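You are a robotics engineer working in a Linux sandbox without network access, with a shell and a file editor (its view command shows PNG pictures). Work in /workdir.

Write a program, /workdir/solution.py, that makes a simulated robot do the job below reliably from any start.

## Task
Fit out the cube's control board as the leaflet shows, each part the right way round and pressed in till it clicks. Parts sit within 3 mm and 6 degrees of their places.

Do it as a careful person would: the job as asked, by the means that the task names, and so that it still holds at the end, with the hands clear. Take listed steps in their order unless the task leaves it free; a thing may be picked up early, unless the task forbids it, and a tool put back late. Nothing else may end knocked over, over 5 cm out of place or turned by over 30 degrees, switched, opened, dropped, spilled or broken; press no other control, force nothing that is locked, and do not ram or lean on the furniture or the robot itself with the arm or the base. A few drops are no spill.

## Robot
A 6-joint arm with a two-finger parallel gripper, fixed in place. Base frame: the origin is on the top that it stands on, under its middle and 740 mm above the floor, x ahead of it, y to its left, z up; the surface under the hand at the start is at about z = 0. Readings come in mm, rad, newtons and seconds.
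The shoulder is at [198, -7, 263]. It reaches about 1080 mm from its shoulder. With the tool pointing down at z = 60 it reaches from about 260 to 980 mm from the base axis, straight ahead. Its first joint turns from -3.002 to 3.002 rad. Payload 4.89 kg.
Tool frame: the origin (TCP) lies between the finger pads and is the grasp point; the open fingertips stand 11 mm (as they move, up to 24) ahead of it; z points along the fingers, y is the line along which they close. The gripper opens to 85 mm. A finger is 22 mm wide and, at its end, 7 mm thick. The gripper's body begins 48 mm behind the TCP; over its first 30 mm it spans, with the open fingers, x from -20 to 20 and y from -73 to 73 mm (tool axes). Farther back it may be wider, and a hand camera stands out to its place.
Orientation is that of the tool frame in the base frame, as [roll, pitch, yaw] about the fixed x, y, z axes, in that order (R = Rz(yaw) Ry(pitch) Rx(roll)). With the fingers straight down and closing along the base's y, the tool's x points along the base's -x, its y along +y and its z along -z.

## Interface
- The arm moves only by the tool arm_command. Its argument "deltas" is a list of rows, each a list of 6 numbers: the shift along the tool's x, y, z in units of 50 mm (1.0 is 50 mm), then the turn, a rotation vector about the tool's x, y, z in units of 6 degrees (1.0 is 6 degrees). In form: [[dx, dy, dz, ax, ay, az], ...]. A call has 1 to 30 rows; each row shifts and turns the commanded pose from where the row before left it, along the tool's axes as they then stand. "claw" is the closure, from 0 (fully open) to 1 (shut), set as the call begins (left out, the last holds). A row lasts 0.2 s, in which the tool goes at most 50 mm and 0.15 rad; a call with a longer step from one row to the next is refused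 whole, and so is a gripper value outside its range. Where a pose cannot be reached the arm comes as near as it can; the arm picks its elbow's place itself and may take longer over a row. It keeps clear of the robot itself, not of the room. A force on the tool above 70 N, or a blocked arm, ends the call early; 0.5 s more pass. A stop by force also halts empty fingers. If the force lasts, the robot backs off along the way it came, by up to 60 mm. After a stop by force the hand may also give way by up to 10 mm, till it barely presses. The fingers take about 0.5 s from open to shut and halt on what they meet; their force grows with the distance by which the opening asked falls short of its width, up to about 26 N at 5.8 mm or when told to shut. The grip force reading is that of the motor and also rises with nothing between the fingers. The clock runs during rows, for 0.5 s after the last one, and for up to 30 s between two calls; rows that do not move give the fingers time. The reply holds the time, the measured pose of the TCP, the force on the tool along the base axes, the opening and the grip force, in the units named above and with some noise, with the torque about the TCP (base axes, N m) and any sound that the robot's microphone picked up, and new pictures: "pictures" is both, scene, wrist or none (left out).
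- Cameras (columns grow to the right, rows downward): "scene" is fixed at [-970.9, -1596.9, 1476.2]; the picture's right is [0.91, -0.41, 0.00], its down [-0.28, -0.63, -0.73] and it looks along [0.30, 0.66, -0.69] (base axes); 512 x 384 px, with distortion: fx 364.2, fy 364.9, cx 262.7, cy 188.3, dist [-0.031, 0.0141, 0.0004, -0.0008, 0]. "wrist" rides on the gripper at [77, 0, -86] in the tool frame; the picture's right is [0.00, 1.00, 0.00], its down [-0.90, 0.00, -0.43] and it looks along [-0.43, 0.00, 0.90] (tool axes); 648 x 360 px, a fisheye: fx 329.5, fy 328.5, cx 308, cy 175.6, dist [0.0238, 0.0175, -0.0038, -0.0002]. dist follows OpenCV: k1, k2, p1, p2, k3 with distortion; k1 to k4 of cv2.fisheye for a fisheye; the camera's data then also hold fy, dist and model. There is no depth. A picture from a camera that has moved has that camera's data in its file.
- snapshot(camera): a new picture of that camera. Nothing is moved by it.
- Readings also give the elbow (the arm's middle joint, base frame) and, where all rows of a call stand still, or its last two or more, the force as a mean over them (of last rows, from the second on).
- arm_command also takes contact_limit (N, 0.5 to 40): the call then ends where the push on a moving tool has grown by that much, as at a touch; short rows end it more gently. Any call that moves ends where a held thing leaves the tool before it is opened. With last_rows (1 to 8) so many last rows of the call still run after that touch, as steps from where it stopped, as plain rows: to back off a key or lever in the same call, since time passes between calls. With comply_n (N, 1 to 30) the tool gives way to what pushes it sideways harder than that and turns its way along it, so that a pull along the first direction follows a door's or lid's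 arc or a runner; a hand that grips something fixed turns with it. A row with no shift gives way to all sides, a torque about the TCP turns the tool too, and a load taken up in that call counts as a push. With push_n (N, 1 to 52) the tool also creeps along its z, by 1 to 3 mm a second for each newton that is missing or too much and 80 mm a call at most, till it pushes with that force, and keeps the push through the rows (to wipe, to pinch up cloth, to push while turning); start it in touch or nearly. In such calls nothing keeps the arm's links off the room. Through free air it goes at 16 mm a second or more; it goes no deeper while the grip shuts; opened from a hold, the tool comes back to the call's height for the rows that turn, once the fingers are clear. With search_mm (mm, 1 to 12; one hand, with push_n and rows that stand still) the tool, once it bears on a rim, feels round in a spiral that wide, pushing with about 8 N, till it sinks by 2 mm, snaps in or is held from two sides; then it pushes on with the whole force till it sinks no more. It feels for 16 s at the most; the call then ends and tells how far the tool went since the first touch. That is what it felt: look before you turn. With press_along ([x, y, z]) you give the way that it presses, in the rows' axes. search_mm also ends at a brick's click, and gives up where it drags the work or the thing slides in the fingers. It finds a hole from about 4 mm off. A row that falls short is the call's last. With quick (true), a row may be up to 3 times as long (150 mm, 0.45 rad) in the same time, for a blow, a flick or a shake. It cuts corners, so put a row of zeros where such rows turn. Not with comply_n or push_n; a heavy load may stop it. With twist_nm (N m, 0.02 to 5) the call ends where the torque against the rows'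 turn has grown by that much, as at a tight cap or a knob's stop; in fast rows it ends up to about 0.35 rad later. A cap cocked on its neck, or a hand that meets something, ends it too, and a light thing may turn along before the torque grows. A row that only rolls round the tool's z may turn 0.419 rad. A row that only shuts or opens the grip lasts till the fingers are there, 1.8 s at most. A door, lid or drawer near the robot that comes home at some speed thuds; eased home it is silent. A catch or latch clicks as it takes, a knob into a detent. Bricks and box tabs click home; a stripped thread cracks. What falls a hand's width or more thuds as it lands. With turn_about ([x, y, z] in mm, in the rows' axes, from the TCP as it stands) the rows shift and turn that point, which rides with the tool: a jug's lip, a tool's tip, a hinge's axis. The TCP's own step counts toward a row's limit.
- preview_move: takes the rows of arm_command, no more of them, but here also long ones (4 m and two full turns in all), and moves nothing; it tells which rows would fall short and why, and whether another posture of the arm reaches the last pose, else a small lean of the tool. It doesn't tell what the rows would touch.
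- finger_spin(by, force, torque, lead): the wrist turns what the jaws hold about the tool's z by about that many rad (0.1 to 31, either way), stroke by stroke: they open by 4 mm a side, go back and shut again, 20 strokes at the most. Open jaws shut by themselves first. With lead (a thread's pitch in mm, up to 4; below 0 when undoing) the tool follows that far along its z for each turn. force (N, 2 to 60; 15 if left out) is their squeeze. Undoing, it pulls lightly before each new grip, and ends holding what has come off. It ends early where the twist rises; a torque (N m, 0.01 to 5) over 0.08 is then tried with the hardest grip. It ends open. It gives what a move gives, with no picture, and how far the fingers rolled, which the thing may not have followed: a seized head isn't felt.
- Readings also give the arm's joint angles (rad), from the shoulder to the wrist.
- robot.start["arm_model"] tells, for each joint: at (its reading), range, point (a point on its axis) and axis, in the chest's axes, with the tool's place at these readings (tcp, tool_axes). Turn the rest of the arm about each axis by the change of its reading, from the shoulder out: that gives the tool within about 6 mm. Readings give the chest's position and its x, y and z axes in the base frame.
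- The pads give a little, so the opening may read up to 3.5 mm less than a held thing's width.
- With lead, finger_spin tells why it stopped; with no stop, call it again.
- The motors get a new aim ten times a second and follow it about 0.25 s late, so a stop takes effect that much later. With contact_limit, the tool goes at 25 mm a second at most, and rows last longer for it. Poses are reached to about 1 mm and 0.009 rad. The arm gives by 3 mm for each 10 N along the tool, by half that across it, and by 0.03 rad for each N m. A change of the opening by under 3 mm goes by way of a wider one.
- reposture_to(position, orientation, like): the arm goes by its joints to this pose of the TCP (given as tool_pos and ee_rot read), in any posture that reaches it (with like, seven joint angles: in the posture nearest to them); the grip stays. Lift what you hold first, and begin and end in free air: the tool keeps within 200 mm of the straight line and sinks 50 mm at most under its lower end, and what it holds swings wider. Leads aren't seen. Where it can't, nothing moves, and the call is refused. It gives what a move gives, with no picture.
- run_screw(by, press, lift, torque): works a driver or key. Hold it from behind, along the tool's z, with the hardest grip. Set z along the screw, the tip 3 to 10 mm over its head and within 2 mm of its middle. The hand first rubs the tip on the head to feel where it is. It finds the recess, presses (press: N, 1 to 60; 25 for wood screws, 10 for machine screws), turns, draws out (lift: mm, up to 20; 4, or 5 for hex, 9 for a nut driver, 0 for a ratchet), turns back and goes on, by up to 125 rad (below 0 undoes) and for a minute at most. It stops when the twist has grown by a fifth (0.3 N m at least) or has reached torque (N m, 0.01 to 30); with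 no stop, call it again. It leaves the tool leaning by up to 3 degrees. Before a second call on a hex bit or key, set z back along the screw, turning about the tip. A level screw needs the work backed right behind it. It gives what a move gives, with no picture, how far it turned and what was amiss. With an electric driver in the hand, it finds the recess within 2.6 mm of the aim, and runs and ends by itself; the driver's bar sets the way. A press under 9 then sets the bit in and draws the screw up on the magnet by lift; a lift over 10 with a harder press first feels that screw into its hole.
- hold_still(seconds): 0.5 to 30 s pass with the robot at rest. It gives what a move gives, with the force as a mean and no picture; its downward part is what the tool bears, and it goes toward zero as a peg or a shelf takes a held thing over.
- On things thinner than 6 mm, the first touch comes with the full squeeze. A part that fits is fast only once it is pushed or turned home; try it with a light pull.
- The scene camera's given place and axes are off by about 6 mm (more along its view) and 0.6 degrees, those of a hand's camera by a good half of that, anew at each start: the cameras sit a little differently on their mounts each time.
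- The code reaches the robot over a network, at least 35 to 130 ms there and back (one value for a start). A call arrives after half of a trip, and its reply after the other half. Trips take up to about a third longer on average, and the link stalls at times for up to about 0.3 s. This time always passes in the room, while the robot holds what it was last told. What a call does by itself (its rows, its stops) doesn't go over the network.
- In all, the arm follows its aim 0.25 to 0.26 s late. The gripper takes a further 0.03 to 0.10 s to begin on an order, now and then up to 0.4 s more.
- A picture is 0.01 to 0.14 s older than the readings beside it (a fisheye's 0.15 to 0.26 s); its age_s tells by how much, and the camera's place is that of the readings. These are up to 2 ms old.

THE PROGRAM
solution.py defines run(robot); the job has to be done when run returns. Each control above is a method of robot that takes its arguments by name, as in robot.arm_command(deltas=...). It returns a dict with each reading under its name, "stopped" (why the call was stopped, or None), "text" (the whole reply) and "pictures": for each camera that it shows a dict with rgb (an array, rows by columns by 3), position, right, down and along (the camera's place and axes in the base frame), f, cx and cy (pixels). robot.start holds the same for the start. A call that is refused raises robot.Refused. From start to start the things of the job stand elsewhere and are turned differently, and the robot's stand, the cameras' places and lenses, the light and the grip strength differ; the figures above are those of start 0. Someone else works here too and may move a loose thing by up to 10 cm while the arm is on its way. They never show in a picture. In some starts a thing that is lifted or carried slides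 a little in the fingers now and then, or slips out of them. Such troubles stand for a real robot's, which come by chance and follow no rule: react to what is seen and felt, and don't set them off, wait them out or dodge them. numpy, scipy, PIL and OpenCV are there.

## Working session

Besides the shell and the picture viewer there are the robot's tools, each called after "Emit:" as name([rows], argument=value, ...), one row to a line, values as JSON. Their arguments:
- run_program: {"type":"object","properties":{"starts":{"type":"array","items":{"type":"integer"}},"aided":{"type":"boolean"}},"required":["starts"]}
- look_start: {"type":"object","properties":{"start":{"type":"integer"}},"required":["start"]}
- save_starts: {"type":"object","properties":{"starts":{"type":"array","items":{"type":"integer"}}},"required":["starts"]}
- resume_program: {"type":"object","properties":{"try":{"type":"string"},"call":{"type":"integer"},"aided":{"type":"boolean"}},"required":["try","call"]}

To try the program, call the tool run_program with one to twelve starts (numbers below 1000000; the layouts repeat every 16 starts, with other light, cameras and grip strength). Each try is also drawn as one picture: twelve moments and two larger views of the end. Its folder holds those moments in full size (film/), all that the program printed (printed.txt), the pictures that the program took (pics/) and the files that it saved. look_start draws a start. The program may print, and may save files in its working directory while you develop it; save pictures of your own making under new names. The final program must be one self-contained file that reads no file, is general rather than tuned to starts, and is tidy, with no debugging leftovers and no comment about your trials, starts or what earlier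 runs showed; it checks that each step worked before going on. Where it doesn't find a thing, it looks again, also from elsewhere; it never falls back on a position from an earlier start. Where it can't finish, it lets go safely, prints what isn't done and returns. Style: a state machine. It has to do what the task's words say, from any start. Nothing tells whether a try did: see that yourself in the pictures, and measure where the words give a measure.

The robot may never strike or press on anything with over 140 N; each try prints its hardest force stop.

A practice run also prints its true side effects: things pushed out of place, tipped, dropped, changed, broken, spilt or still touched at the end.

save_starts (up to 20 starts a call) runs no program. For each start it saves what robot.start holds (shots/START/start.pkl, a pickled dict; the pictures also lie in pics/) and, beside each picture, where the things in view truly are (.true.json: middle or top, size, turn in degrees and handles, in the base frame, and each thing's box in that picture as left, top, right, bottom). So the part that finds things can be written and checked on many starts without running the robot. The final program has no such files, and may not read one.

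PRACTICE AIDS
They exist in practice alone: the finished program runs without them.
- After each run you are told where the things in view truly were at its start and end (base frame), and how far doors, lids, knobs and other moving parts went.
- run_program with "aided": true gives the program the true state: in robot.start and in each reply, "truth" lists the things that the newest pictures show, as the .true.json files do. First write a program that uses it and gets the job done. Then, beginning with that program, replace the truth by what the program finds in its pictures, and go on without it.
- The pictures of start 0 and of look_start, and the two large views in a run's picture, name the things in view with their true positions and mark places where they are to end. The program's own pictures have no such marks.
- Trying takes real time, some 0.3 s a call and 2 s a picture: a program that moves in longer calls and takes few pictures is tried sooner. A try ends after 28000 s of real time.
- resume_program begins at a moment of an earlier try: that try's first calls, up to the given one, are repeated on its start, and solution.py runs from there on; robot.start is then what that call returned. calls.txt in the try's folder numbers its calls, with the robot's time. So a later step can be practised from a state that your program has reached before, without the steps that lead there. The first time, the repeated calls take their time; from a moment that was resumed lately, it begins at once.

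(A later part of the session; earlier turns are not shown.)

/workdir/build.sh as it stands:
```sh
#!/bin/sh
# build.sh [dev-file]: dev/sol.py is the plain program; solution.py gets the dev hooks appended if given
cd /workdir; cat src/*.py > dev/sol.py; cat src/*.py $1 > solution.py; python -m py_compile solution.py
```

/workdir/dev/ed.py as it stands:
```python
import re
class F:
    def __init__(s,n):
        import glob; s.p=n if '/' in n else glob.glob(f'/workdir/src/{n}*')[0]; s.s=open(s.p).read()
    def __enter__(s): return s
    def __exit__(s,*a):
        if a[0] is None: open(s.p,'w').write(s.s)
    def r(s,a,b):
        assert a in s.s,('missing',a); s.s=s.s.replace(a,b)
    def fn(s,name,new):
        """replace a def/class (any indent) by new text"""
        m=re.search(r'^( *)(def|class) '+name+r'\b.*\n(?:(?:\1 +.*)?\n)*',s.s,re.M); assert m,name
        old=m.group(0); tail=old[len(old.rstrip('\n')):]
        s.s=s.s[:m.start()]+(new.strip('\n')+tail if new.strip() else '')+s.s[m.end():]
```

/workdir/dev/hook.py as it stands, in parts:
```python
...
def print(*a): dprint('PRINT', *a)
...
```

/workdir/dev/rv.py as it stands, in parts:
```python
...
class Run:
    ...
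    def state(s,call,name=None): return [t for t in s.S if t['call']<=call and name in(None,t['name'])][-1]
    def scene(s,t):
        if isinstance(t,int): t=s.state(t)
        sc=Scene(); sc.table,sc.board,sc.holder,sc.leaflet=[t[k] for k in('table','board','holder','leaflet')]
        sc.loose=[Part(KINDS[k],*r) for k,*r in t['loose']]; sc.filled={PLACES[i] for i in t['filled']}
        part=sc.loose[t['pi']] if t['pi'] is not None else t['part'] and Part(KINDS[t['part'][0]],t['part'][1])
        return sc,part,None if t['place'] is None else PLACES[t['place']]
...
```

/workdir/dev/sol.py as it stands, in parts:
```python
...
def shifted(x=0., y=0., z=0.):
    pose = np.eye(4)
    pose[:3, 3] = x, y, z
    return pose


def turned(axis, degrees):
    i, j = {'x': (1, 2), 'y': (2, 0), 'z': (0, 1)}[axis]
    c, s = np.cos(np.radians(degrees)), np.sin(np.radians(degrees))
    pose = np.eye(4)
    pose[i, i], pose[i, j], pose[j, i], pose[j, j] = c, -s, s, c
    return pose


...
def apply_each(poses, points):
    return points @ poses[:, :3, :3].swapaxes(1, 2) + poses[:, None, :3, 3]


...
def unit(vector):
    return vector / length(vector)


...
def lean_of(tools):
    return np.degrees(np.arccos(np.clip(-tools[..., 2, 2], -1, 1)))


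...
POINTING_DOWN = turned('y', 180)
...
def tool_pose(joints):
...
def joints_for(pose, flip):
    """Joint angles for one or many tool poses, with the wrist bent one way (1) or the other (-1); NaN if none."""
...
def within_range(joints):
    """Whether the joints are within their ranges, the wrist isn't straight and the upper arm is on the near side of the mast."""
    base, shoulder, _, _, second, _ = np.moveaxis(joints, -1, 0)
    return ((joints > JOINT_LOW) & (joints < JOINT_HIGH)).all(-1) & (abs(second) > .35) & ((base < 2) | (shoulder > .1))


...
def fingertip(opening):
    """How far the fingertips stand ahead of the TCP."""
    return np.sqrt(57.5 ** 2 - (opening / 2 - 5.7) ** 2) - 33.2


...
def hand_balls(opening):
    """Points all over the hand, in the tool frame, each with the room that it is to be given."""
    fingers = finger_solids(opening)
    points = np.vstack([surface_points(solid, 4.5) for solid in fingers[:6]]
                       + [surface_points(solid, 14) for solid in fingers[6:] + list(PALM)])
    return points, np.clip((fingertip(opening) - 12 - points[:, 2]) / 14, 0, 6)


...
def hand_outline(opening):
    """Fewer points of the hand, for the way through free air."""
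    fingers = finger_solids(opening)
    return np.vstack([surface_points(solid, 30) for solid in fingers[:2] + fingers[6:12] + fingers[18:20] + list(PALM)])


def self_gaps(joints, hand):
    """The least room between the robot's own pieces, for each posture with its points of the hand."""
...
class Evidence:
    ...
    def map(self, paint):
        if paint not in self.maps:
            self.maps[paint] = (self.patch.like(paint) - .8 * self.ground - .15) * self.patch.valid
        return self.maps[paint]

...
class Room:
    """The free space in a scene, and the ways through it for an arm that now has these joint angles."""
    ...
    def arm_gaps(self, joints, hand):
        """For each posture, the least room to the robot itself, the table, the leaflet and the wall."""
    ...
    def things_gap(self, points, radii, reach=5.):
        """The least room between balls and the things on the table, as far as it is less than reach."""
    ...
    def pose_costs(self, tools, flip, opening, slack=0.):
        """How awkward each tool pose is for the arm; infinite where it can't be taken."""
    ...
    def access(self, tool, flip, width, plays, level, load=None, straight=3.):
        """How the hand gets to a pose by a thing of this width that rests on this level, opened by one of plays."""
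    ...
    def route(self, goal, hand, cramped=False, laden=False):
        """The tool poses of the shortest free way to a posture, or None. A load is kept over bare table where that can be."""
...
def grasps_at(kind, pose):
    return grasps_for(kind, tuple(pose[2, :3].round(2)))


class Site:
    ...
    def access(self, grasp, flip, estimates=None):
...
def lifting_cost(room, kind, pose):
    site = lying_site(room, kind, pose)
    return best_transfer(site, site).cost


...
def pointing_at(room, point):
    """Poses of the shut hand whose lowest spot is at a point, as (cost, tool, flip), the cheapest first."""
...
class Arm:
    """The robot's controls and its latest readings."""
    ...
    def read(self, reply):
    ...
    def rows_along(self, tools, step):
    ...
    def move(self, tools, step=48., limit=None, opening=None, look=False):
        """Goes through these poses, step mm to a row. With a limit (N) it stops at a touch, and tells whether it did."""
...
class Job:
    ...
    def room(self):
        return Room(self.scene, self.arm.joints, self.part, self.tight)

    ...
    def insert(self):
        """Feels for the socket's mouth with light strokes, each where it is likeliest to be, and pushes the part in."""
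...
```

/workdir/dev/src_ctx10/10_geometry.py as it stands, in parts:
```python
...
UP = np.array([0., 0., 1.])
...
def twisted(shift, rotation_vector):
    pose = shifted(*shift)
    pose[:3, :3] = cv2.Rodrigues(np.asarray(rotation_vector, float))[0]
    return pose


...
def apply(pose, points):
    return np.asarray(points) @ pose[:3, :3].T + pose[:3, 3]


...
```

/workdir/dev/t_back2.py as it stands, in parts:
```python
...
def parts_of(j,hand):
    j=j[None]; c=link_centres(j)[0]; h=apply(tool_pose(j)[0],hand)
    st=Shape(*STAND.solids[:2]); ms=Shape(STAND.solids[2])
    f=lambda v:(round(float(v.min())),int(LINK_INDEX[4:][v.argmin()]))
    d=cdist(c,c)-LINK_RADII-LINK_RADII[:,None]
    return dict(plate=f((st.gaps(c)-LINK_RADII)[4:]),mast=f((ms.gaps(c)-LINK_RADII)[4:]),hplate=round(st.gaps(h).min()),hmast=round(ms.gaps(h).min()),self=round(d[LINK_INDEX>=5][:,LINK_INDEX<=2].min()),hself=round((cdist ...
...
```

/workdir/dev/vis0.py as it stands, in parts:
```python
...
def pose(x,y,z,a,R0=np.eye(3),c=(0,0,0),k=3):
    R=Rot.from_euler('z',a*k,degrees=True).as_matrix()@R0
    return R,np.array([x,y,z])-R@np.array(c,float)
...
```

```bash
cd /workdir/dev; cat > t_n48.py <<'E'
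from rv import *
R=Run('047_start1059'); t=R.state(276,'nudge')
sc,part,place=R.scene(t); room=Room(sc,t['joints'],part); m=part.middle
print([j['range'] for j in R.L[0]['arm_model']['joints']] if 'joints' in R.L[0]['arm_model'] else R.L[0]['arm_model'])
print('    ',list(range(-200,-55,20)))
for y in range(-190,-391,-20):
    print(y,*[''.join('.' if (c:=lifting_cost(room,part.kind,shifted(x,y,0)@turned('z',dy)@shifted(-m[0],-m[1],0)@part.pose))==np.inf else str(min(int(c/2),9)) for dy in range(0,180,20)) for x in range(-200,-55,20)],'|',*[len(pointing_at(room,np.array([x,y,4.]))) for x in range(-200,-55,20)],flush=True)
E
timeout 570 python t_n48.py
```

```text
{'at': [-1.29556, 0.13334, 0.0, 1.8216, 1.95494, 1.5708, -1.29556], 'range': [[-2.96706, 2.96706], [-1.65806, 1.95477], [0.0, 0.0], [0.03491, 2.86234], [-1.15192, 4.76475], [-2.96706, 2.96706], [-3.05433, 3.05433]], 'point': [[60.0, 0.0, 0.0], [192.8, 37.5, 0.0], [192.8, 37.5, 0.0], [82.1, -52.5, 421.3], [180.9, -402.2, 274.4], [303.1, -367.7, 274.4], [330.3, -463.9, 174.4]], 'axis': [[0.0, 0.0, 1.0], [0.9624, 0.2718, 0.0], [0.0, 0.0, 0.0], [0.9624, 0.2718, 0.0], [-0.9624, -0.2718, 0.0], [-0.2718, 0.9624, -0.0001], [0.0001, 0.0, -1.0]], 'slides': [False, False, False, False, False, False, False], 'tcp': [330.3, -463.9, 32.4], 'tool_axes': [[-1.0, 0.0, -0.0001], [0.0, 1.0, 0.0], [0.0001, 0.0, -1.0]]}
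     [-200, -180, -160, -140, -120, -100, -80, -60]
-190 ..35..... ..63..... ...9..... ......... ......... ......... ......... ......... | 30 17 10 5 0 0 0 0
-210 ..369.... ..57..... ..87..... ...9..... ......... ......... ......... ......... | 35 20 14 12 3 2 5 5
-230 ..447.... ...46.... ...55.... ......... ......... ......... ......... ......... | 39 22 19 18 15 18 25 22
-250 ..6349... ..9338... ...43.... ...76.... ......... ....9.... ......... ......... | 26 19 17 21 21 36 22 20
-270 ..9538... ...53.... ...97.... ......... ......... ......... ......... ......... | 26 30 20 12 22 25 16 4
-290 9..435... ...435... ...59.... ......... ......... ......9.. ......... ......... | 32 30 24 33 33 26 22 31
-310 99.579... ...669... ...757... ......... ......... ....4.... ...95.6.. ...6.9.9. | 33 34 22 42 42 29 38 63
-330 7..9.9... 9..9.5... .....3... .....7... ......... ......... ......... .....945. | 31 24 17 20 26 33 54 74
-350 79....... 9....9..8 .....8... .....9... .....7... ......... ......... ......46. | 29 23 22 11 19 29 45 51
-370 ......9.7 ......9.9 ......7.9 .......99 ......... ......... ......... .....944. | 42 37 23 21 6 24 31 29
-390 79....664 ......968 ......677 ......8.7 .......9. ......... ......... ......648 | 47 49 23 12 38 32 28 27
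```

```bash
cd /workdir/dev; cat > t_n49.py <<'E'
from rv import *
R=Run('047_start1059'); t=R.state(276,'nudge')
sc,part,place=R.scene(t); room=Room(sc,t['joints'],part); m=part.middle
print(part.pose.round(2)); body=apply(part.pose,part.kind.shape.corners[0]); spot=np.r_[body.mean(0)[:2],body[:,2].max()]; print(spot)
for c,tool,flip in pointing_at(room,spot):
    a=room.access(tool,flip,0,(.1,),spot[2]); print(round(c,1),round(a.cost,1),flip,'x',tool[:3,0].round(2),'z',tool[:3,2].round(2),tool[:3,3].round(1))
    if a.cost<np.inf:
        for push in ((-20,-20),(-30,-35),(-20,-55),(-45,-45)):
            print('   ',push,[round(min(room.pose_costs(np.array([shifted(*s*np.array(push))@twisted(spot,np.radians(s*turn)*UP)@shifted(*-spot)@tool for s in np.linspace(0.1,1,8)]),flip,0).max(),99)) for turn in (0,20,40,50,60,70)])
E
timeout 570 python t_n49.py; sed -n 1,75p ../src/10_geometry.py
```

```text
[[  -0.74   -0.05    0.67 -148.86]
 [   0.67   -0.05    0.74 -197.31]
 [  -0.      1.      0.07    1.38]
 [   0.      0.      0.      1.  ]]
[-139.91 -187.37    4.59]
8.7 inf -1 x [ 1. -0. -0.] z [-0.    0.71 -0.71] [-139.9 -199.1   26.9]
8.8 inf -1 x [-1.  0. -0.] z [ 0.    0.71 -0.71] [-139.9 -199.1   26.9]
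9.5 inf -1 x [-0.5  -0.61 -0.61] z [ 0.    0.71 -0.71] [-140.9 -195.    31. ]
9.6 inf -1 x [0.87 0.35 0.35] z [-0.    0.71 -0.71] [-134.1 -195.9   30.1]
9.6 inf -1 x [-0.87 -0.35 -0.35] z [ 0.    0.71 -0.71] [-134.1 -195.9   30.1]
"""Fits out the cube's control board in the order of the leaflet.

A state machine (class Job, at the end) surveys the table with the wrist camera, calibrates that
camera on the board, and then takes each part through look, pick, carry, insert, press and check.
Lengths are in mm. A pose is a 4 x 4 matrix in the base frame unless its name says otherwise.
"""
import contextlib
import copy
import functools
import heapq
import itertools
from collections import Counter, namedtuple
from dataclasses import dataclass

import cv2
import numpy as np
from scipy.optimize import least_squares
from scipy.spatial import ConvexHull
from scipy.spatial.distance import cdist
from scipy.spatial.transform import Rotation

F32 = np.float32
UP = np.array([0., 0., 1.])


# ------------------------------------------------------------------------------------ geometry

def shifted(x=0., y=0., z=0.):
    pose = np.eye(4)
    pose[:3, 3] = x, y, z
    return pose


def turned(axis, degrees):
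    i, j = {'x': (1, 2), 'y': (2, 0), 'z': (0, 1)}[axis]
    c, s = np.cos(np.radians(degrees)), np.sin(np.radians(degrees))
    pose = np.eye(4)
    pose[i, i], pose[i, j], pose[j, i], pose[j, j] = c, -s, s, c
    return pose


def flat_pose(x, y, yaw):
    return shifted(x, y) @ turned('z', yaw)


def twisted(shift, rotation_vector):
    pose = shifted(*shift)
    pose[:3, :3] = cv2.Rodrigues(np.asarray(rotation_vector, float))[0]
    return pose


def part_way(a, b, share):
    change = inverse(a) @ b
    return a @ twisted(share * change[:3, 3], share * Rotation.from_matrix(change[:3, :3]).as_rotvec())


def inverse(pose):
    return np.linalg.inv(pose)


def apply(pose, points):
    return np.asarray(points) @ pose[:3, :3].T + pose[:3, 3]


def apply_each(poses, points):
    return points @ poses[:, :3, :3].swapaxes(1, 2) + poses[:, None, :3, 3]


def length(vectors):
    return np.sqrt(np.square(vectors).sum(-1))


def unit(vector):
    return vector / length(vector)
```

```bash
cd /workdir/dev; cat > t_n49.py <<'E'
from rv import *
R=Run('047_start1059'); t=R.state(276,'nudge')
sc,part,place=R.scene(t); room=Room(sc,t['joints'],part); m=part.middle
body=apply(part.pose,part.kind.shape.corners[0]); spot0=np.r_[body.mean(0)[:2],body[:,2].max()]
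for dx in (0,-4,-8,-12):
  spot=spot0+(dx,0,0); print(spot)
  for c,tool,flip in pointing_at(room,spot):
    a=room.access(tool,flip,0,(.1,),spot[2]); aside=unit((.2*unit(tool[:3,3])-tool[:3,2])*(1,1,0))
    J=joints_for(np.array([shifted(*s)@tool for s in (0*UP,45*aside,45*aside+47*UP,47*UP)]),flip)
    print(round(c,1),round(a.cost,1),flip,'x',tool[:3,0].round(2),'z',tool[:3,2].round(2),room.arm_gaps(J,hand_outline(0)).round(1),within_range(J),J[0])
    if a.cost<np.inf:
        for push in ((-20,-20),(-30,-35),(-20,-55),(-45,-45)):
            print('   ',push,[round(min(room.pose_costs(np.array([shifted(*s*np.array(push))@twisted(spot,np.radians(s*turn)*UP)@shifted(*-spot)@tool for s in np.linspace(0.1,1,8)]),flip,0).max(),99)) for turn in (0,20,40,50,60,70)])
E
timeout 570 python t_n49.py
```

```text
[-139.91 -187.37    4.59]
8.7 inf -1 x [ 1. -0. -0.] z [-0.    0.71 -0.71] [ 9.1 26.  14.6  2.8] [ True  True False  True] [-2.39  0.95  1.84 -0.95 -2.11 -2.22]
8.8 inf -1 x [-1.  0. -0.] z [ 0.    0.71 -0.71] [ 9.1 26.  14.6  2.8] [ True  True False  True] [-2.39  0.95  1.84 -0.95 -2.11  0.92]
9.5 inf -1 x [-0.5  -0.61 -0.61] z [ 0.    0.71 -0.71] [ 8.1 26.  11.3 -0.3] [ True  True False  True] [-2.4   0.94  1.85 -0.95 -2.12 -0.13]
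9.6 inf -1 x [0.87 0.35 0.35] z [-0.    0.71 -0.71] [ 8.  26.  11.  -3.9] [ True  True False  True] [-2.39  0.94  1.86 -0.95 -2.11 -2.74]
9.6 inf -1 x [-0.87 -0.35 -0.35] z [ 0.    0.71 -0.71] [ 8.  26.  11.  -3.9] [ True  True False  True] [-2.39  0.94  1.86 -0.95 -2.11  0.4 ]
[-143.91 -187.37    4.59]
6.8 inf -1 x [ 1. -0. -0.] z [-0.    0.71 -0.71] [11.5 26.  15.2  3.7] [ True  True False  True] [-2.4   0.95  1.83 -0.95 -2.12 -2.23]
6.9 inf -1 x [-1.  0. -0.] z [ 0.    0.71 -0.71] [11.5 26.  15.2  3.7] [ True  True False  True] [-2.4   0.95  1.83 -0.95 -2.12  0.92]
8.0 inf -1 x [-0.5  -0.61 -0.61] z [ 0.    0.71 -0.71] [ 9.9 26.  12.   0.7] [ True  True False  True] [-2.41  0.94  1.84 -0.95 -2.12 -0.14]
8.2 inf -1 x [0.87 0.35 0.35] z [-0.    0.71 -0.71] [ 9.7 26.  11.6 -2.3] [ True  True False  True] [-2.39  0.94  1.85 -0.95 -2.12 -2.74]
8.2 inf -1 x [-0.87 -0.35 -0.35] z [ 0.    0.71 -0.71] [ 9.7 26.  11.6 -2.3] [ True  True False  True] [-2.39  0.94  1.85 -0.95 -2.12  0.4 ]
[-147.91 -187.37    4.59]
4.9 inf -1 x [ 1. -0. -0.] z [-0.    0.71 -0.71] [14.7 26.  15.9  4.6] [ True  True False  True] [-2.4   0.95  1.82 -0.95 -2.12 -2.23]
5.0 inf -1 x [-1.  0. -0.] z [ 0.    0.71 -0.71] [14.7 26.  15.9  4.6] [ True  True False  True] [-2.4   0.95  1.82 -0.95 -2.12  0.91]
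5.9 inf -1 x [-0.5  -0.61 -0.61] z [ 0.    0.71 -0.71] [12.8 26.  12.7  0.9] [ True  True False  True] [-2.41  0.94  1.84 -0.95 -2.13 -0.15]
6.2 inf -1 x [0.87 0.35 0.35] z [-0.    0.71 -0.71] [12.5 26.  12.3  0.7] [ True  True False  True] [-2.4   0.94  1.84 -0.95 -2.12 -2.75]
6.2 inf -1 x [-0.87 -0.35 -0.35] z [ 0.    0.71 -0.71] [12.5 26.  12.3  0.7] [ True  True False  True] [-2.4   0.94  1.84 -0.95 -2.12  0.39]
[-151.91 -187.37    4.59]
4.2 inf -1 x [-0.5  -0.61 -0.61] z [ 0.    0.71 -0.71] [16.2 26.  13.5  2.6] [ True  True False  True] [-2.42  0.94  1.83 -0.95 -2.13 -0.15]
4.5 inf -1 x [-0.87 -0.35 -0.35] z [ 0.    0.71 -0.71] [15.6 26.  12.9  1.7] [ True  True False  True] [-2.41  0.94  1.84 -0.95 -2.12  0.38]
4.6 inf -1 x [ 1. -0. -0.] z [-0.    0.71 -0.71] [15.1 26.  16.6  5.6] [ True  True False  True] [-2.41  0.96  1.82 -0.96 -2.13 -2.24]
4.8 inf -1 x [-1.  0. -0.] z [ 0.    0.71 -0.71] [15.1 26.  16.6  5.6] [ True  True False  True] [-2.41  0.96  1.82 -0.96 -2.13  0.9 ]
5.6 inf -1 x [0.87 0.35 0.35] z [-0.    0.71 -0.71] [13.5 26.  12.9  1.7] [ True  True False  True] [-2.41  0.94  1.84 -0.95 -2.12 -2.76]
```

```bash
cd /workdir; python - <<'E'
import sys; sys.path.insert(0,'/workdir/dev')
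from ed import F
with F('60') as f: f.r('for out in (0, 45, 100):','for out in (0, 45, 25, 100):')
E
./build.sh; cd dev; sed -i 's/for dx in (0,-4,-8,-12)/for dx in (0,-4)/' t_n49.py; timeout 570 python t_n49.py | cut -c1-110
```

```text
[-139.91 -187.37    4.59]
8.7 inf -1 x [ 1. -0. -0.] z [-0.    0.71 -0.71] [ 9.1 26.  14.6  2.8] [ True  True False  True] [-2.39  0.95 
8.8 inf -1 x [-1.  0. -0.] z [ 0.    0.71 -0.71] [ 9.1 26.  14.6  2.8] [ True  True False  True] [-2.39  0.95 
9.5 inf -1 x [-0.5  -0.61 -0.61] z [ 0.    0.71 -0.71] [ 8.1 26.  11.3 -0.3] [ True  True False  True] [-2.4  
9.6 inf -1 x [0.87 0.35 0.35] z [-0.    0.71 -0.71] [ 8.  26.  11.  -3.9] [ True  True False  True] [-2.39  0.
9.6 inf -1 x [-0.87 -0.35 -0.35] z [ 0.    0.71 -0.71] [ 8.  26.  11.  -3.9] [ True  True False  True] [-2.39 
[-143.91 -187.37    4.59]
6.8 8.9 -1 x [ 1. -0. -0.] z [-0.    0.71 -0.71] [11.5 26.  15.2  3.7] [ True  True False  True] [-2.4   0.95 
    (-20, -20) [5, 5, 99, 99, 99, 99]
    (-30, -35) [4, 5, 99, 99, 99, 99]
    (-20, -55) [4, 5, 6, 99, 99, 99]
    (-45, -45) [3, 4, 99, 99, 99, 99]
6.9 8.9 -1 x [-1.  0. -0.] z [ 0.    0.71 -0.71] [11.5 26.  15.2  3.7] [ True  True False  True] [-2.4   0.95 
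    (-20, -20) [5, 5, 99, 99, 99, 99]
    (-30, -35) [4, 5, 99, 99, 99, 99]
    (-20, -55) [4, 5, 8, 99, 99, 99]
    (-45, -45) [3, 5, 99, 99, 99, 99]
8.0 inf -1 x [-0.5  -0.61 -0.61] z [ 0.    0.71 -0.71] [ 9.9 26.  12.   0.7] [ True  True False  True] [-2.41 
8.2 inf -1 x [0.87 0.35 0.35] z [-0.    0.71 -0.71] [ 9.7 26.  11.6 -2.3] [ True  True False  True] [-2.39  0.
8.2 inf -1 x [-0.87 -0.35 -0.35] z [ 0.    0.71 -0.71] [ 9.7 26.  11.6 -2.3] [ True  True False  True] [-2.39 
```

```bash
cd /workdir; cat > dev/probe.py <<'E'

def run(robot):
    np.set_printoptions(legacy='1.25', suppress=True, linewidth=200)
    arm = Arm(robot); start = arm.tool.copy(); start[:3, 3] = -143.9, -199.1, 26.9
    def fuse():
        return [(t['centre'], t['yaw']) for c in ('wrist',) for t in robot.snapshot(camera=c).get('truth', []) if 'fuse' in t['name'] and t['centre'][0] < 0]
    arm.move([shifted(z=5) @ arm.tool, shifted(z=3) @ start], step=4, limit=6)
    print(fuse())
    st = arm.move([shifted(z=-6) @ start], step=.6, limit=2); print(st, arm.tool[:3, 3], arm.force)
    spot = np.array([-143.9, -187.4, 4.6])
    goal = shifted(-20, -55) @ twisted(spot, np.radians(38) * UP) @ shifted(*-spot) @ arm.tool
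    rows = arm.rows_along([goal], 2.5)
    try: r = robot.arm_command(deltas=rows, push_n=2., press_along=(-arm.tool[2, :3]).tolist(), contact_limit=8.)
    except robot.Refused as e:
        print('refused', e); r = robot.arm_command(deltas=rows, push_n=2., press_along=(-arm.tool[2, :3]).tolist())
    print(r['text'][:700]); arm.read(r); print(goal[:3, 3], fuse())
E
./build.sh dev/probe.py
```

```text
(no output)
```

Emit:
resume_program(try="047_start1059", call=276, aided=true)

```text
start 1059: the program ran to its end; ended at 1000 s after 5 calls; force stops 0; side effects: ctl knob1 is still touched; picture: runs/049_start1059/film.png
truly, at the start (base frame, mm): control board middle [270.0, -250.0, 19.0], turned 180.0 degrees; black processor module middle [563.0, -466.0, 7.0], turned 168.0 degrees; green regulator module middle [553.0, -273.0, 11.0], turned 45.0 degrees; purple gyro module middle [216.0, -94.0, 7.0], turned 91.0 degrees; blue radio module middle [667.0, -137.0, 7.0], turned 61.0 degrees; white display module middle [685.0, -348.0, 8.0], turned 139.0 degrees; red driver module middle [518.0, -390.0, 13.0], turned -122.0 degrees; red driver module middle [364.0, -72.0, 13.0], turned -111.0 degrees; red driver module middle [508.0, -143.0, 13.0], turned -172.0 degrees; yellow fuse middle [248.0, -45.0, 2.0], turned -24.0 degrees; yellow fuse middle [307.0, -88.0, 2.0], turned -154.0 degrees; green terminal block middle [328.0, -373.0, 12.0], turned -104.0 degrees; green terminal block middle [176.0, -29.0, 7.0], turned -141.0 degrees; green terminal block middle [21.0, -259.0, 22.0], turned 114.0 degrees; orange terminal block middle [58.0, -388.0, 7.0], turned 19.0 degrees; teal relay middle [201.0, -376.0, 13.0], turned 107.0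 degrees
truly, at the end (base frame, mm): control board middle [300.0, -249.0, 19.0], turned 180.0 degrees; black processor module middle [228.0, -235.0, 24.0], turned -180.0 degrees; green regulator module middle [278.0, -261.0, 28.0], turned -180.0 degrees; white display module middle [182.0, -201.0, 24.0], turned 180.0 degrees; red driver module middle [376.0, -241.0, 29.0], turned -180.0 degrees; red driver module middle [330.0, -241.0, 29.0], turned 180.0 degrees; red driver module middle [422.0, -241.0, 29.0], turned 180.0 degrees; yellow fuse middle [-142.0, -190.0, 2.0], turned 139.0 degrees; grey knob middle [-141.0, -43.0, 8.0], turned 36.0 degrees; grey knob middle [-119.0, -289.0, 8.0], turned 155.0 degrees; grey knob middle [-91.0, -358.0, 8.0], turned 35.0 degrees; connector holder middle [3.0, -215.0, 9.0], turned 180.0 degrees
[([-142.0, -189.0, 2.0], 139.0)]
True [-143.8 -199.5   25.4] [0.4 0.1 0.9]
t: 999.6
tool_pos: [-156.6, -251.2, 20.3]
ee_rot: [-2.356, 0.0, 0.662]
ft_force: [0.1, -0.3, 1.2]
torque: [-0.02, 0.01, -0.01]
grip_width: 0.2
grasp_force: 15.2
joint angles: [-2.19, 0.895, 0.0, 1.871, -0.653, -2.316, -2.742]
elbow: [-125.0, -274.0, 529.2]
joints allow a turn about the tool's z of: [5.76, -0.175]
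chest position: [0.0, 0.0, 262.9]
chest axes: [[1.0, 0.0, 0.0], [0.0, 1.0, 0.0], [0.0, 0.0, 1.0]]
[-156.37169507 -251.87336397   25.4       ] [([-142.0, -190.0, 2.0], 139.0)]
```

```bash
cd /workdir; cat > dev/probe.py <<'E'

def run(robot):
    np.set_printoptions(legacy='1.25', suppress=True, linewidth=200)
    arm = Arm(robot); start = arm.tool.copy(); start[:3, 3] = -143.9, -199.1, 26.9
    def fuse():
        return [(t['centre'], t['yaw']) for c in ('wrist',) for t in robot.snapshot(camera=c).get('truth', []) if 'fuse' in t['name'] and t['centre'][0] < 0]
    back = arm.tool.copy(); back[:3, 3] = -165, -235, 60
    turns = [back @ turned('z', a) for a in (0, 30, 60, 90, 120)]
    start = turns[-1].copy(); start[:3, 3] = -143, -195, 31
    J = joints_for(np.array(turns + [start]), -1); g = self_gaps(J, apply_each(tool_pose(J), hand_outline(0))); print(g, start.round(2), J[:, 3], apply_each(np.array(turns + [start]), hand_outline(0))[..., 2].min(1))
    if g.min() < 7: return
    arm.move([shifted(z=6) @ arm.tool, shifted(0, -20, 10) @ arm.tool] + turns + [shifted(0, -20, 8) @ start, shifted(z=3) @ start], step=5, limit=6)
    print(fuse())
    st = arm.move([shifted(z=-6) @ start], step=.6, limit=2); print(st, arm.tool[:3, 3], arm.force)
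    spot = np.array([-142, -187.4, 4.6])
    goal = shifted(-25, -40) @ twisted(spot, np.radians(15) * UP) @ shifted(*-spot) @ arm.tool
    rows = arm.rows_along([goal], 2.5)
    r = robot.arm_command(deltas=rows, push_n=2., press_along=(-arm.tool[2, :3]).tolist(), contact_limit=8.)
    print(r['text'][:200]); arm.read(r); print(goal[:3, 3], fuse())
E
./build.sh dev/probe.py
```

```text
(no output)
```

Emit:
resume_program(try="047_start1059", call=276, aided=true)

```text
start 1059: the program ran to its end; ended at 1007 s after 6 calls; force stops 0; side effects: none; picture: runs/050_start1059/film.png
truly, at the start (base frame, mm): control board middle [270.0, -250.0, 19.0], turned 180.0 degrees; black processor module middle [563.0, -466.0, 7.0], turned 168.0 degrees; green regulator module middle [553.0, -273.0, 11.0], turned 45.0 degrees; purple gyro module middle [216.0, -94.0, 7.0], turned 91.0 degrees; blue radio module middle [667.0, -137.0, 7.0], turned 61.0 degrees; white display module middle [685.0, -348.0, 8.0], turned 139.0 degrees; red driver module middle [518.0, -390.0, 13.0], turned -122.0 degrees; red driver module middle [364.0, -72.0, 13.0], turned -111.0 degrees; red driver module middle [508.0, -143.0, 13.0], turned -172.0 degrees; yellow fuse middle [248.0, -45.0, 2.0], turned -24.0 degrees; yellow fuse middle [307.0, -88.0, 2.0], turned -154.0 degrees; green terminal block middle [328.0, -373.0, 12.0], turned -104.0 degrees; green terminal block middle [176.0, -29.0, 7.0], turned -141.0 degrees; green terminal block middle [21.0, -259.0, 22.0], turned 114.0 degrees; orange terminal block middle [58.0, -388.0, 7.0], turned 19.0 degrees; teal relay middle [201.0, -376.0, 13.0], turned 107.0 degrees
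truly, at the end (base frame, mm): control board middle [300.0, -249.0, 19.0], turned 180.0 degrees; black processor module middle [228.0, -235.0, 24.0], turned -180.0 degrees; green regulator module middle [278.0, -261.0, 28.0], turned -180.0 degrees; white display module middle [182.0, -201.0, 24.0], turned 180.0 degrees; red driver module middle [376.0, -241.0, 29.0], turned -180.0 degrees; red driver module middle [330.0, -241.0, 29.0], turned 180.0 degrees; red driver module middle [422.0, -241.0, 29.0], turned 180.0 degrees; yellow fuse middle [-142.0, -190.0, 2.0], turned 139.0 degrees; green terminal block middle [176.0, -29.0, 7.0], turned -141.0 degrees; green terminal block middle [21.0, -259.0, 22.0], turned 114.0 degrees; grey knob middle [-119.0, -288.0, 8.0], turned 154.0 degrees; connector holder middle [3.0, -215.0, 9.0], turned 180.0 degrees
[22.50138117 22.50138117 22.50138117 22.50138117 22.50138117  8.77202436] [[  -0.5    -0.87   -0.   -143.  ]
 [  -0.62    0.35    0.7  -195.  ]
 [  -0.61    0.35   -0.71   31.  ]
 [   0.      0.      0.      1.  ]] [-1.10194589 -1.10194589 -1.10194589 -1.10194589 -1.10194589 -0.94375631] [37.66998705 34.50352645 33.60111362 35.20454937 33.60111362  4.60111362]
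[([-142.0, -189.0, 2.0], 139.0)]
True [-143.2 -195.5   29.1] [-0.1 -0.3  1.7]
t: 1007.4
tool_pos: [-166.4, -235.0, 25.1]
ee_rot: [2.684, 0.66, -1.991]
ft_force: [1.8, 1.7, 3.6]
torque: [0.1, -0.04, -0.03]
grip_width: 0.2
grasp_force: 15.0
joint angles: [-2.309, 0.958, 0.0, 1.76
[-166.06267673 -235.53458205   29.1       ] [([-142.0, -190.0, 2.0], 139.0)]
```

```bash
cd /workdir/dev; cat t_back2.py | head -30; cat > t_n50.py <<'E'
from rv import *
R=Run('047_start1059'); t=R.state(276,'nudge')
sc,part,place=R.scene(t); room=Room(sc,t['joints'],part); m=part.middle
rng=np.random.default_rng(0)
def tools_for(P,point,opening=0):
    tools=np.array([turned('z',a)@turned('x',l)@turned('z',-a)@turned('z',y)@POINTING_DOWN for a,l,y in P])
    corners=apply_each(tools,np.array([(x,y,fingertip(opening)) for x in (-11,11) for y in (-7.5-opening/2,7.5+opening/2)]))
    low=corners[np.arange(len(P)),corners[...,2].argmin(1)]; tools[:,:3,3]=point-low; return tools
for opening in (0,40,85):
 for point in ((-128,-179,0),(-134,-176,0),(-140,-171,0),(-146,-171,0),(-124,-192,0)):
    P=np.c_[rng.uniform(-60,60,1500),rng.uniform(25,75,1500),rng.uniform(0,360,1500)]
    for it in range(4):
        T=tools_for(P,point,opening); J=joints_for(T,-1); ok=within_range(J)&(apply_each(T,hand_outline(opening))[...,2].min(1)>-.5); P,T,J=P[ok],T[ok],J[ok]; g=room.arm_gaps(J,hand_outline(opening)); o=np.argsort(-g)
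        best=(g[o[0]].round(1),P[o[0]].round(),J[o[0]]); P=np.repeat(P[o[:10]],40,0)+rng.normal(0,1,(400,3))*(3,3,10)
    print(opening,point,*best,flush=True)
E
timeout 570 python t_n50.py
```

```text
from t_plan import *
sc=true_scene(3); sc.table=flat_pose(250,-250,180)

q=np.array([-1.287,.173,1.639,1.812,1.571,-1.287]); room=Room(sc,q)
def parts_of(j,hand):
    j=j[None]; c=link_centres(j)[0]; h=apply(tool_pose(j)[0],hand)
    st=Shape(*STAND.solids[:2]); ms=Shape(STAND.solids[2])
    f=lambda v:(round(float(v.min())),int(LINK_INDEX[4:][v.argmin()]))
    d=cdist(c,c)-LINK_RADII-LINK_RADII[:,None]
    return dict(plate=f((st.gaps(c)-LINK_RADII)[4:]),mast=f((ms.gaps(c)-LINK_RADII)[4:]),hplate=round(st.gaps(h).min()),hmast=round(ms.gaps(h).min()),self=round(d[LINK_INDEX>=5][:,LINK_INDEX<=2].min()),hself=round((cdist(h,c)-LINK_RADII)[:,LINK_INDEX<=4].min()),table=f((c[:,2]-LINK_RADII-25)[4:]))
if __name__=='__main__':
  Rr=Rotation.random(60000,random_state=0).as_matrix(); Rr=Rr[Rr[:,2,2]<-.2]
  for p in [(-141,-43,8),(-142,-190,4),(-119,-288,8)]:
    T=np.tile(np.eye(4),(len(Rr),1,1)); T[:,:3,:3]=Rr; T[:,:3,3]=p-18*Rr[:,:,2]
    print(p)
    for f in FLIPS:
        J=joints_for(T,f); ok=within_range(J); J=J[ok]; TT=T[ok]
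        g=np.concatenate([room.arm_gaps(J[i:i+300],hand_outline(25)) for i in range(0,len(J),300)])
        for lo,hi in((-3,-2.4),(-2.4,0),(0,3)):
            m=(J[:,0]>lo)&(J[:,0]<hi)
            if not m.any(): continue
            i=np.where(m,g,-999).argmax()
            print('  ',f,(m&(g>7)).sum(),g[i].round(),J[i],'lean',lean_of(TT[i]).round(),'minlean',lean_of(TT[m&(g>7)]).min(initial=99).round(),parts_of(J[i],hand_outline(25)))
0 (-128, -179, 0) 14.1 [-19.  49.  41.] [-2.49  1.02  1.78 -1.11 -2.    0.11]
0 (-134, -176, 0) 15.7 [-16.  50.  35.] [-2.48  1.02  1.79 -1.09 -2.03  0.23]
0 (-140, -171, 0) 15.1 [-15.  50. 198.] [-2.48  1.03  1.79 -1.09 -2.05 -2.61]
0 (-146, -171, 0) 17.0 [-12.  50. 190.] [-2.47  1.02  1.79 -1.07 -2.07 -2.44]
0 (-124, -192, 0) 14.0 [-20.  48.  50.] [-2.48  1.02  1.76 -1.12 -1.97 -0.05]
40 (-128, -179, 0) 14.9 [-15.  52.  21.] [-2.48  1.01  1.8  -1.11 -2.06  0.49]
40 (-134, -176, 0) 15.5 [-11.  52.  42.] [-2.48  1.03  1.79 -1.1  -2.11  0.15]
40 (-140, -171, 0) 14.6 [-8. 53. 38.] [-2.47  1.02  1.8  -1.08 -2.15  0.24]
40 (-146, -171, 0) 15.4 [ -9.  53. 168.] [-2.48  1.03  1.79 -1.1  -2.15 -2.04]
40 (-124, -192, 0) 17.1 [-9. 52. 35.] [-2.41  1.02  1.78 -1.12 -2.09  0.34]
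85 (-128, -179, 0) 11.6 [ -6.  52. 250.] [-2.5   1.04  1.77 -1.05 -2.18  2.8 ]
85 (-134, -176, 0) 12.8 [ -4.  53. 247.] [-2.5   1.03  1.78 -1.04 -2.21  2.86]
85 (-140, -171, 0) 13.5 [ -1.  53. 250.] [-2.49  1.03  1.78 -1.01 -2.25  2.82]
85 (-146, -171, 0) 14.8 [ 3. 54. 69.] [-2.47  1.03  1.79 -1.   -2.29 -0.27]
85 (-124, -192, 0) 16.9 [-8. 54. 31.] [-2.45  1.02  1.81 -1.11 -2.15  0.39]
```

```bash
cd /workdir/dev; cat > t_n51.py <<'E'
from rv import *
R=Run('047_start1059'); t=R.state(276,'nudge')
sc,part,place=R.scene(t); room=Room(sc,t['joints'],part); m=part.middle
if __name__=='__main__':
 for d in range(5,70,5):
    pose=twisted(m,np.radians(d)*UP)@shifted(*-m)@part.pose; out=[]
    for group in grasps_at(part.kind,pose):
        for g in group:
            T=pose@g.tool; J=joints_for(T,-1)
            if within_range(J):
                out.append((room.arm_gaps(J[None],hand_outline(32))[0].round(1),lean_of(T).round(),J[3].round(2),round(g.cost,1),round(room.access(T,-1,g.width,(14,),0).cost,1)))
    print(d,*[tuple(map(float,o)) for o in sorted(out)[::-1][:3]],min(o[-1] for o in out) if out else None)
E
timeout 570 python t_n51.py
```

```text
5 (-55.0, 30.0, 0.17, 3.4, inf) (-55.0, 30.0, 0.17, 3.4, inf) (-58.5, 30.0, 0.18, 2.7, inf) inf
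10 (-5.7, 45.0, -1.12, 3.1, inf) (-5.7, 45.0, -1.12, 3.1, inf) (-6.2, 45.0, -1.11, 2.9, inf) inf
15 (1.1, 45.0, -1.1, 3.4, inf) (1.1, 45.0, -1.1, 3.4, inf) (0.6, 45.0, -1.1, 3.1, inf) inf
20 (7.6, 45.0, -1.08, 3.4, inf) (7.6, 45.0, -1.08, 3.4, inf) (7.1, 45.0, -1.08, 3.1, inf) inf
25 (7.7, 45.0, -1.06, 3.4, inf) (7.7, 45.0, -1.06, 3.4, inf) (6.7, 45.0, -1.05, 3.1, inf) inf
30 (11.0, 50.0, -1.12, 3.3, inf) (11.0, 50.0, -1.12, 3.3, inf) (9.8, 50.0, -1.11, 3.0, inf) inf
35 (10.8, 50.0, -1.09, 5.1, inf) (10.8, 50.0, -1.09, 5.1, inf) (9.6, 50.0, -1.08, 3.3, inf) inf
40 (9.3, 50.0, -1.05, 5.1, inf) (9.3, 50.0, -1.05, 5.1, inf) (8.5, 50.0, -1.05, 3.3, inf) inf
45 (8.3, 50.0, -1.01, 5.1, inf) (8.3, 50.0, -1.01, 5.1, inf) (8.1, 50.0, -0.99, 3.0, inf) inf
50 (8.1, 50.0, -0.96, 3.3, inf) (8.1, 50.0, -0.96, 3.3, inf) (8.1, 50.0, -0.96, 3.0, inf) inf
55 (7.4, 50.0, -0.92, 5.1, inf) (7.4, 50.0, -0.92, 5.1, inf) (5.4, 50.0, -0.91, 3.3, inf) inf
60 (5.6, 55.0, -0.93, 3.2, inf) (5.6, 55.0, -0.93, 3.2, inf) (4.7, 55.0, -0.93, 3.0, inf) inf
65 (4.5, 55.0, -0.86, 3.0, inf) (4.5, 55.0, -0.86, 3.0, inf) (4.5, 55.0, -0.86, 2.9, inf) inf
```

```bash
cd /workdir/dev; cat > t_n52.py <<'E'
from t_n51 import *
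from t_back2 import parts_of
for d in (25,30,35,40,45):
    pose=twisted(m,np.radians(d)*UP)@shifted(*-m)@part.pose; out=[]
    for group in grasps_at(part.kind,pose):
        for g in group[:1]:
            T=pose@g.tool; J=joints_for(T,-1)
            if within_range(J) and within_range(joints_for(shifted(z=8)@T,-1)): out.append((room.arm_gaps(J[None],hand_outline(34))[0].round(1),T,g))
    for gap,T,g in sorted(out,key=lambda o:-o[0])[:2]:
        h=hand_outline(34); J=joints_for(shifted(z=8)@T,-1); print(d,gap,lean_of(T).round(),round(g.cost,1),J,parts_of(J,h))
        r=room.route(J,h,True)
        if r: 
            JJ=joints_for(np.array(r[-14:]),-1); print('   ',len(r),room.arm_gaps(JJ,h).round(),apply_each(np.array(r[-14:]),h)[...,2].min(1).round(),[round(room.things_gap(apply(x,hand_balls(34)[0]),hand_balls(34)[1],20)) for x in r[-8:]])
E
timeout 570 python t_n52.py
```

```text
25 6.2 45.0 2.9 [-2.5   0.96  1.8  -1.06 -2.   -0.48] {'plate': (52, 7), 'mast': (13, 2), 'hplate': 1, 'hmast': 35, 'self': 168, 'hself': 70, 'table': (47, 6)}
25 6.2 45.0 2.9 [-2.5   0.96  1.8  -1.06 -2.    2.67] {'plate': (52, 7), 'mast': (13, 2), 'hplate': 1, 'hmast': 15, 'self': 168, 'hself': 70, 'table': (47, 6)}
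30 6.1 45.0 2.9 [-2.47  0.96  1.81 -1.03 -2.04 -0.53] {'plate': (50, 7), 'mast': (19, 2), 'hplate': -2, 'hmast': 32, 'self': 168, 'hself': 69, 'table': (50, 6)}
    57 [19. 16. 10.  8.  3. -0. -2. -2.  0.  4. 10.  9.  6. -2.] [65. 65. 59. 54. 49. 44. 39. 34. 29. 25. 21. 17. 13.  9.] [14, 18, 17, 16, 16, 16, 20, 20]
30 6.1 45.0 2.9 [-2.47  0.96  1.81 -1.03 -2.04  2.61] {'plate': (50, 7), 'mast': (19, 2), 'hplate': -2, 'hmast': 14, 'self': 168, 'hself': 69, 'table': (50, 6)}
    79 [18. 16. 10.  8.  3. -0. -2. -2.  0.  4. 10.  9.  6. -2.] [64. 65. 59. 54. 49. 44. 39. 34. 29. 25. 21. 17. 13.  9.] [14, 18, 17, 16, 16, 20, 20, 20]
35 8.7 50.0 3.0 [-2.41  1.01  1.77 -1.09 -2.1  -0.51] {'plate': (56, 7), 'mast': (32, 2), 'hplate': 3, 'hmast': 40, 'self': 168, 'hself': 61, 'table': (26, 6)}
35 8.7 50.0 3.0 [-2.41  1.01  1.77 -1.09 -2.1   2.63] {'plate': (56, 7), 'mast': (32, 2), 'hplate': 3, 'hmast': 23, 'self': 168, 'hself': 61, 'table': (26, 6)}
40 8.0 50.0 3.0 [-2.38  1.    1.79 -1.05 -2.14 -0.56] {'plate': (53, 7), 'mast': (39, 2), 'hplate': 1, 'hmast': 37, 'self': 169, 'hself': 59, 'table': (28, 6)}
    58 [25.  8.  9. 11. 13. 11.  9.  9. 10. 13.  9.  2.  6.  1.] [88. 90. 77. 65. 53. 48. 43. 38. 33. 28. 23. 18. 13.  9.] [16, 20, 20, 15, 12, 6, 9, 9]
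40 8.0 50.0 3.0 [-2.38  1.    1.79 -1.05 -2.14  2.58] {'plate': (53, 7), 'mast': (39, 2), 'hplate': 1, 'hmast': 22, 'self': 169, 'hself': 59, 'table': (28, 6)}
    79 [14. 11.  7.  5.  4.  3.  4.  7. 10. 15. 20. 11.  7.  1.] [68. 68. 61. 54. 48. 42. 37. 32. 27. 23. 19. 15. 12.  9.] [12, 16, 15, 16, 13, 20, 20, 15]
45 8.0 50.0 3.0 [-2.35  0.99  1.81 -1.01 -2.17 -0.62] {'plate': (50, 7), 'mast': (39, 4), 'hplate': 0, 'hmast': 33, 'self': 169, 'hself': 57, 'table': (31, 6)}
    57 [21. 16. 12.  8.  4.  2.  0.  1.  3.  7. 12.  8.  6. -0.] [71. 72. 67. 61. 56. 50. 45. 39. 34. 29. 24. 19. 14.  9.] [20, 20, 17, 18, 18, 7, 6, 7]
45 8.0 50.0 3.0 [-2.35  0.99  1.81 -1.01 -2.17  2.53] {'plate': (50, 7), 'mast': (39, 4), 'hplate': 0, 'hmast': 20, 'self': 169, 'hself': 57, 'table': (31, 6)}
    80 [26. 26. 26. 20. 14.  9.  4.  2.  2.  5. 10.  3.  3. -0.] [93. 94. 96. 88. 80. 72. 64. 56. 48. 40. 32. 24. 16.  9.] [20, 20, 20, 20, 20, 20, 20, 15]
```

```bash
cd /workdir/dev; cat > t_n53.py <<'E'
from t_n51 import *
for d in (35,40,45,50,55):
    pose=twisted(m,np.radians(d)*UP)@shifted(*-m)@part.pose; out=[]
    for group in grasps_at(part.kind,pose):
        for g in group:
            T=pose@g.tool; J=joints_for(T,-1)
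            if not within_range(J): continue
            aside=unit((.2*unit(T[:3,3])-T[:3,2])*(1,1,0))
            for o in (15,25,35,45):
              for f in (1.5,4):
                way=[52*UP+o*aside,f*UP+o*aside,f*UP,0*UP]
                JJ=joints_for(np.array([shifted(*s)@T for a,b in zip(way,way[1:]) for s in np.linspace(a,b,4)]),-1)
                if JJ[:,3].min()>-1.145: out.append((room.arm_gaps(JJ,hand_outline(32)).min().round(1),lean_of(T).round(),o,f,JJ[:,3].min().round(3),round(g.cost,1)))
    print(d,*[tuple(map(float,o)) for o in sorted(set(out))[::-1][:5]])
E
timeout 570 python t_n53.py; ls ../runs/047_start1059/pics | sed -n '95,110p' | tr '\n' ' '; grep -h "meet the robot" ../runs/*/dev.txt | wc -l
```

```text
35 (4.7, 45.0, 25.0, 1.5, -1.129, 3.2) (4.7, 45.0, 25.0, 1.5, -1.134, 2.9) (4.7, 45.0, 25.0, 1.5, -1.139, 3.1) (4.7, 45.0, 25.0, 1.5, -1.143, 3.4) (3.4, 45.0, 25.0, 1.5, -1.124, 3.8)
40 (4.7, 45.0, 45.0, 1.5, -1.14, 3.8) (4.7, 45.0, 45.0, 1.5, -1.144, 3.2) (4.7, 45.0, 35.0, 1.5, -1.115, 3.8) (4.7, 45.0, 35.0, 1.5, -1.12, 3.2) (4.7, 45.0, 35.0, 1.5, -1.125, 2.9)
45 (4.7, 50.0, 25.0, 1.5, -1.135, 3.0) (4.7, 45.0, 45.0, 1.5, -1.113, 2.9) (4.7, 45.0, 45.0, 1.5, -1.118, 3.1) (4.7, 45.0, 45.0, 1.5, -1.123, 3.4) (4.7, 45.0, 35.0, 1.5, -1.088, 2.9)
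50 (5.3, 50.0, 35.0, 1.5, -1.124, 3.0) (5.2, 50.0, 35.0, 1.5, -1.119, 3.0) (5.0, 50.0, 35.0, 1.5, -1.129, 3.0) (4.7, 50.0, 35.0, 1.5, -1.134, 3.3) (4.7, 45.0, 45.0, 1.5, -1.083, 3.4)
55 (6.6, 50.0, 45.0, 1.5, -1.12, 5.1) (5.1, 50.0, 45.0, 1.5, -1.115, 3.3) (4.1, 50.0, 45.0, 4.0, -1.115, 3.3) (4.1, 50.0, 45.0, 4.0, -1.12, 5.1) (3.7, 50.0, 35.0, 4.0, -1.089, 3.3)
183_wrist.json 183_wrist.png 189_wrist.json 189_wrist.png 191_wrist.json 191_wrist.png 196_wrist.json 196_wrist.png 203_wrist.json 203_wrist.png 204_wrist.json 204_wrist.png 209_wrist.json 209_wrist.png 214_wrist.json 214_wrist.png 12
```

```bash
cd /workdir/dev; cat > t_n48.py <<'E'
from t_n51 import *
print('    ',list(range(-190,-115,10)))
for y in range(-180,-271,-10):
    print(y,*[''.join('.' if (c:=lifting_cost(room,part.kind,shifted(x,y,0)@turned('z',dy)@shifted(-m[0],-m[1],0)@part.pose))==np.inf else str(min(int(c/2),9)) for dy in range(20,130,10)) for x in range(-190,-115,10)],flush=True)
E
timeout 570 python t_n48.py; cat > t_n54.py <<'E'
from t_n51 import *
rng=np.random.default_rng(0)
for point in ((-128,-179,0),(-134,-175,0),(-140,-170,0),(-146,-170,0),(-152,-170,0),(-123,-192,0)):
    P=np.c_[rng.uniform(-25,25,500),rng.uniform(35,60,500),rng.uniform(0,360,500)]
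    tools=np.array([turned('z',a)@turned('x',l)@turned('z',-a)@turned('z',y)@POINTING_DOWN for a,l,y in P])
    corners=apply_each(tools,np.array([(x,y,fingertip(0)) for x in (-11,11) for y in (-7.5,7.5)]))
    low=corners[np.arange(len(P)),corners[...,2].argmin(1)]; tools[:,:3,3]=point-low+.5*UP
    c=room.pose_costs(tools,-1,0); ok=np.flatnonzero(c<np.inf); A=[(room.access(tools[i],-1,0,(.1,),0).cost,i) for i in ok]; A=sorted(a for a in A if a[0]<np.inf)
    print(point,len(ok),len(A),[(round(float(c)),P[i].round().tolist()) for c,i in A[:4]])
E
python t_n54.py
```

```text
     [-190, -180, -170, -160, -150, -140, -130, -120]
-180 ..5339..... ..7737..... .9..66..... ....96..... .....99.... ......9.... ........... ...........
-190 ..4348..... ..6737..... .99967..... .9.998..... ........... ........... ........... ...........
-200 ..436...... .96659..... .99969..... .9.998..... .9......... ........... ........... ...........
-210 .94479..... .75579..... .97869..... .98979..... ...989..... ....9...... ....99..... ...........
-220 ..7465..... .794669.... .875759.... .987559.... ..98579.... ...977..... ...969..... ...989.....
-230 ..76436.... ...84469... ...7545.... ...8555.... ...8555.... ...8446.... ...8547.... ...865.....
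-240 .97634459.. ..9744459.. ...84547... ...94656... ...94648... ...97749... ...96.9.... ...9.8.....
-250 .97534349.. ..9635348.. ...645367.. ...744359.. ...84435... ...8756.... ...979..... ...8.......
-260 ..8944349.. ....443479. ....4334... ...964359.. ....967.... ....9...... ........... ...........
-270 ..9953346.. ...95334... ....6344... ....9.7.... ........... ........... ........... ...........
(-128, -179, 0) 16 0 []
(-134, -175, 0) 22 2 [(9, [-8.0, 49.0, 343.0]), (11, [-17.0, 41.0, 23.0])]
(-140, -170, 0) 10 0 []
(-146, -170, 0) 23 2 [(8, [-7.0, 49.0, 162.0]), (11, [-12.0, 40.0, 172.0])]
(-152, -170, 0) 35 16 [(5, [-6.0, 48.0, 152.0]), (7, [-3.0, 49.0, 338.0]), (8, [-8.0, 47.0, 156.0]), (8, [-12.0, 44.0, 190.0])]
(-123, -192, 0) 23 0 []
```

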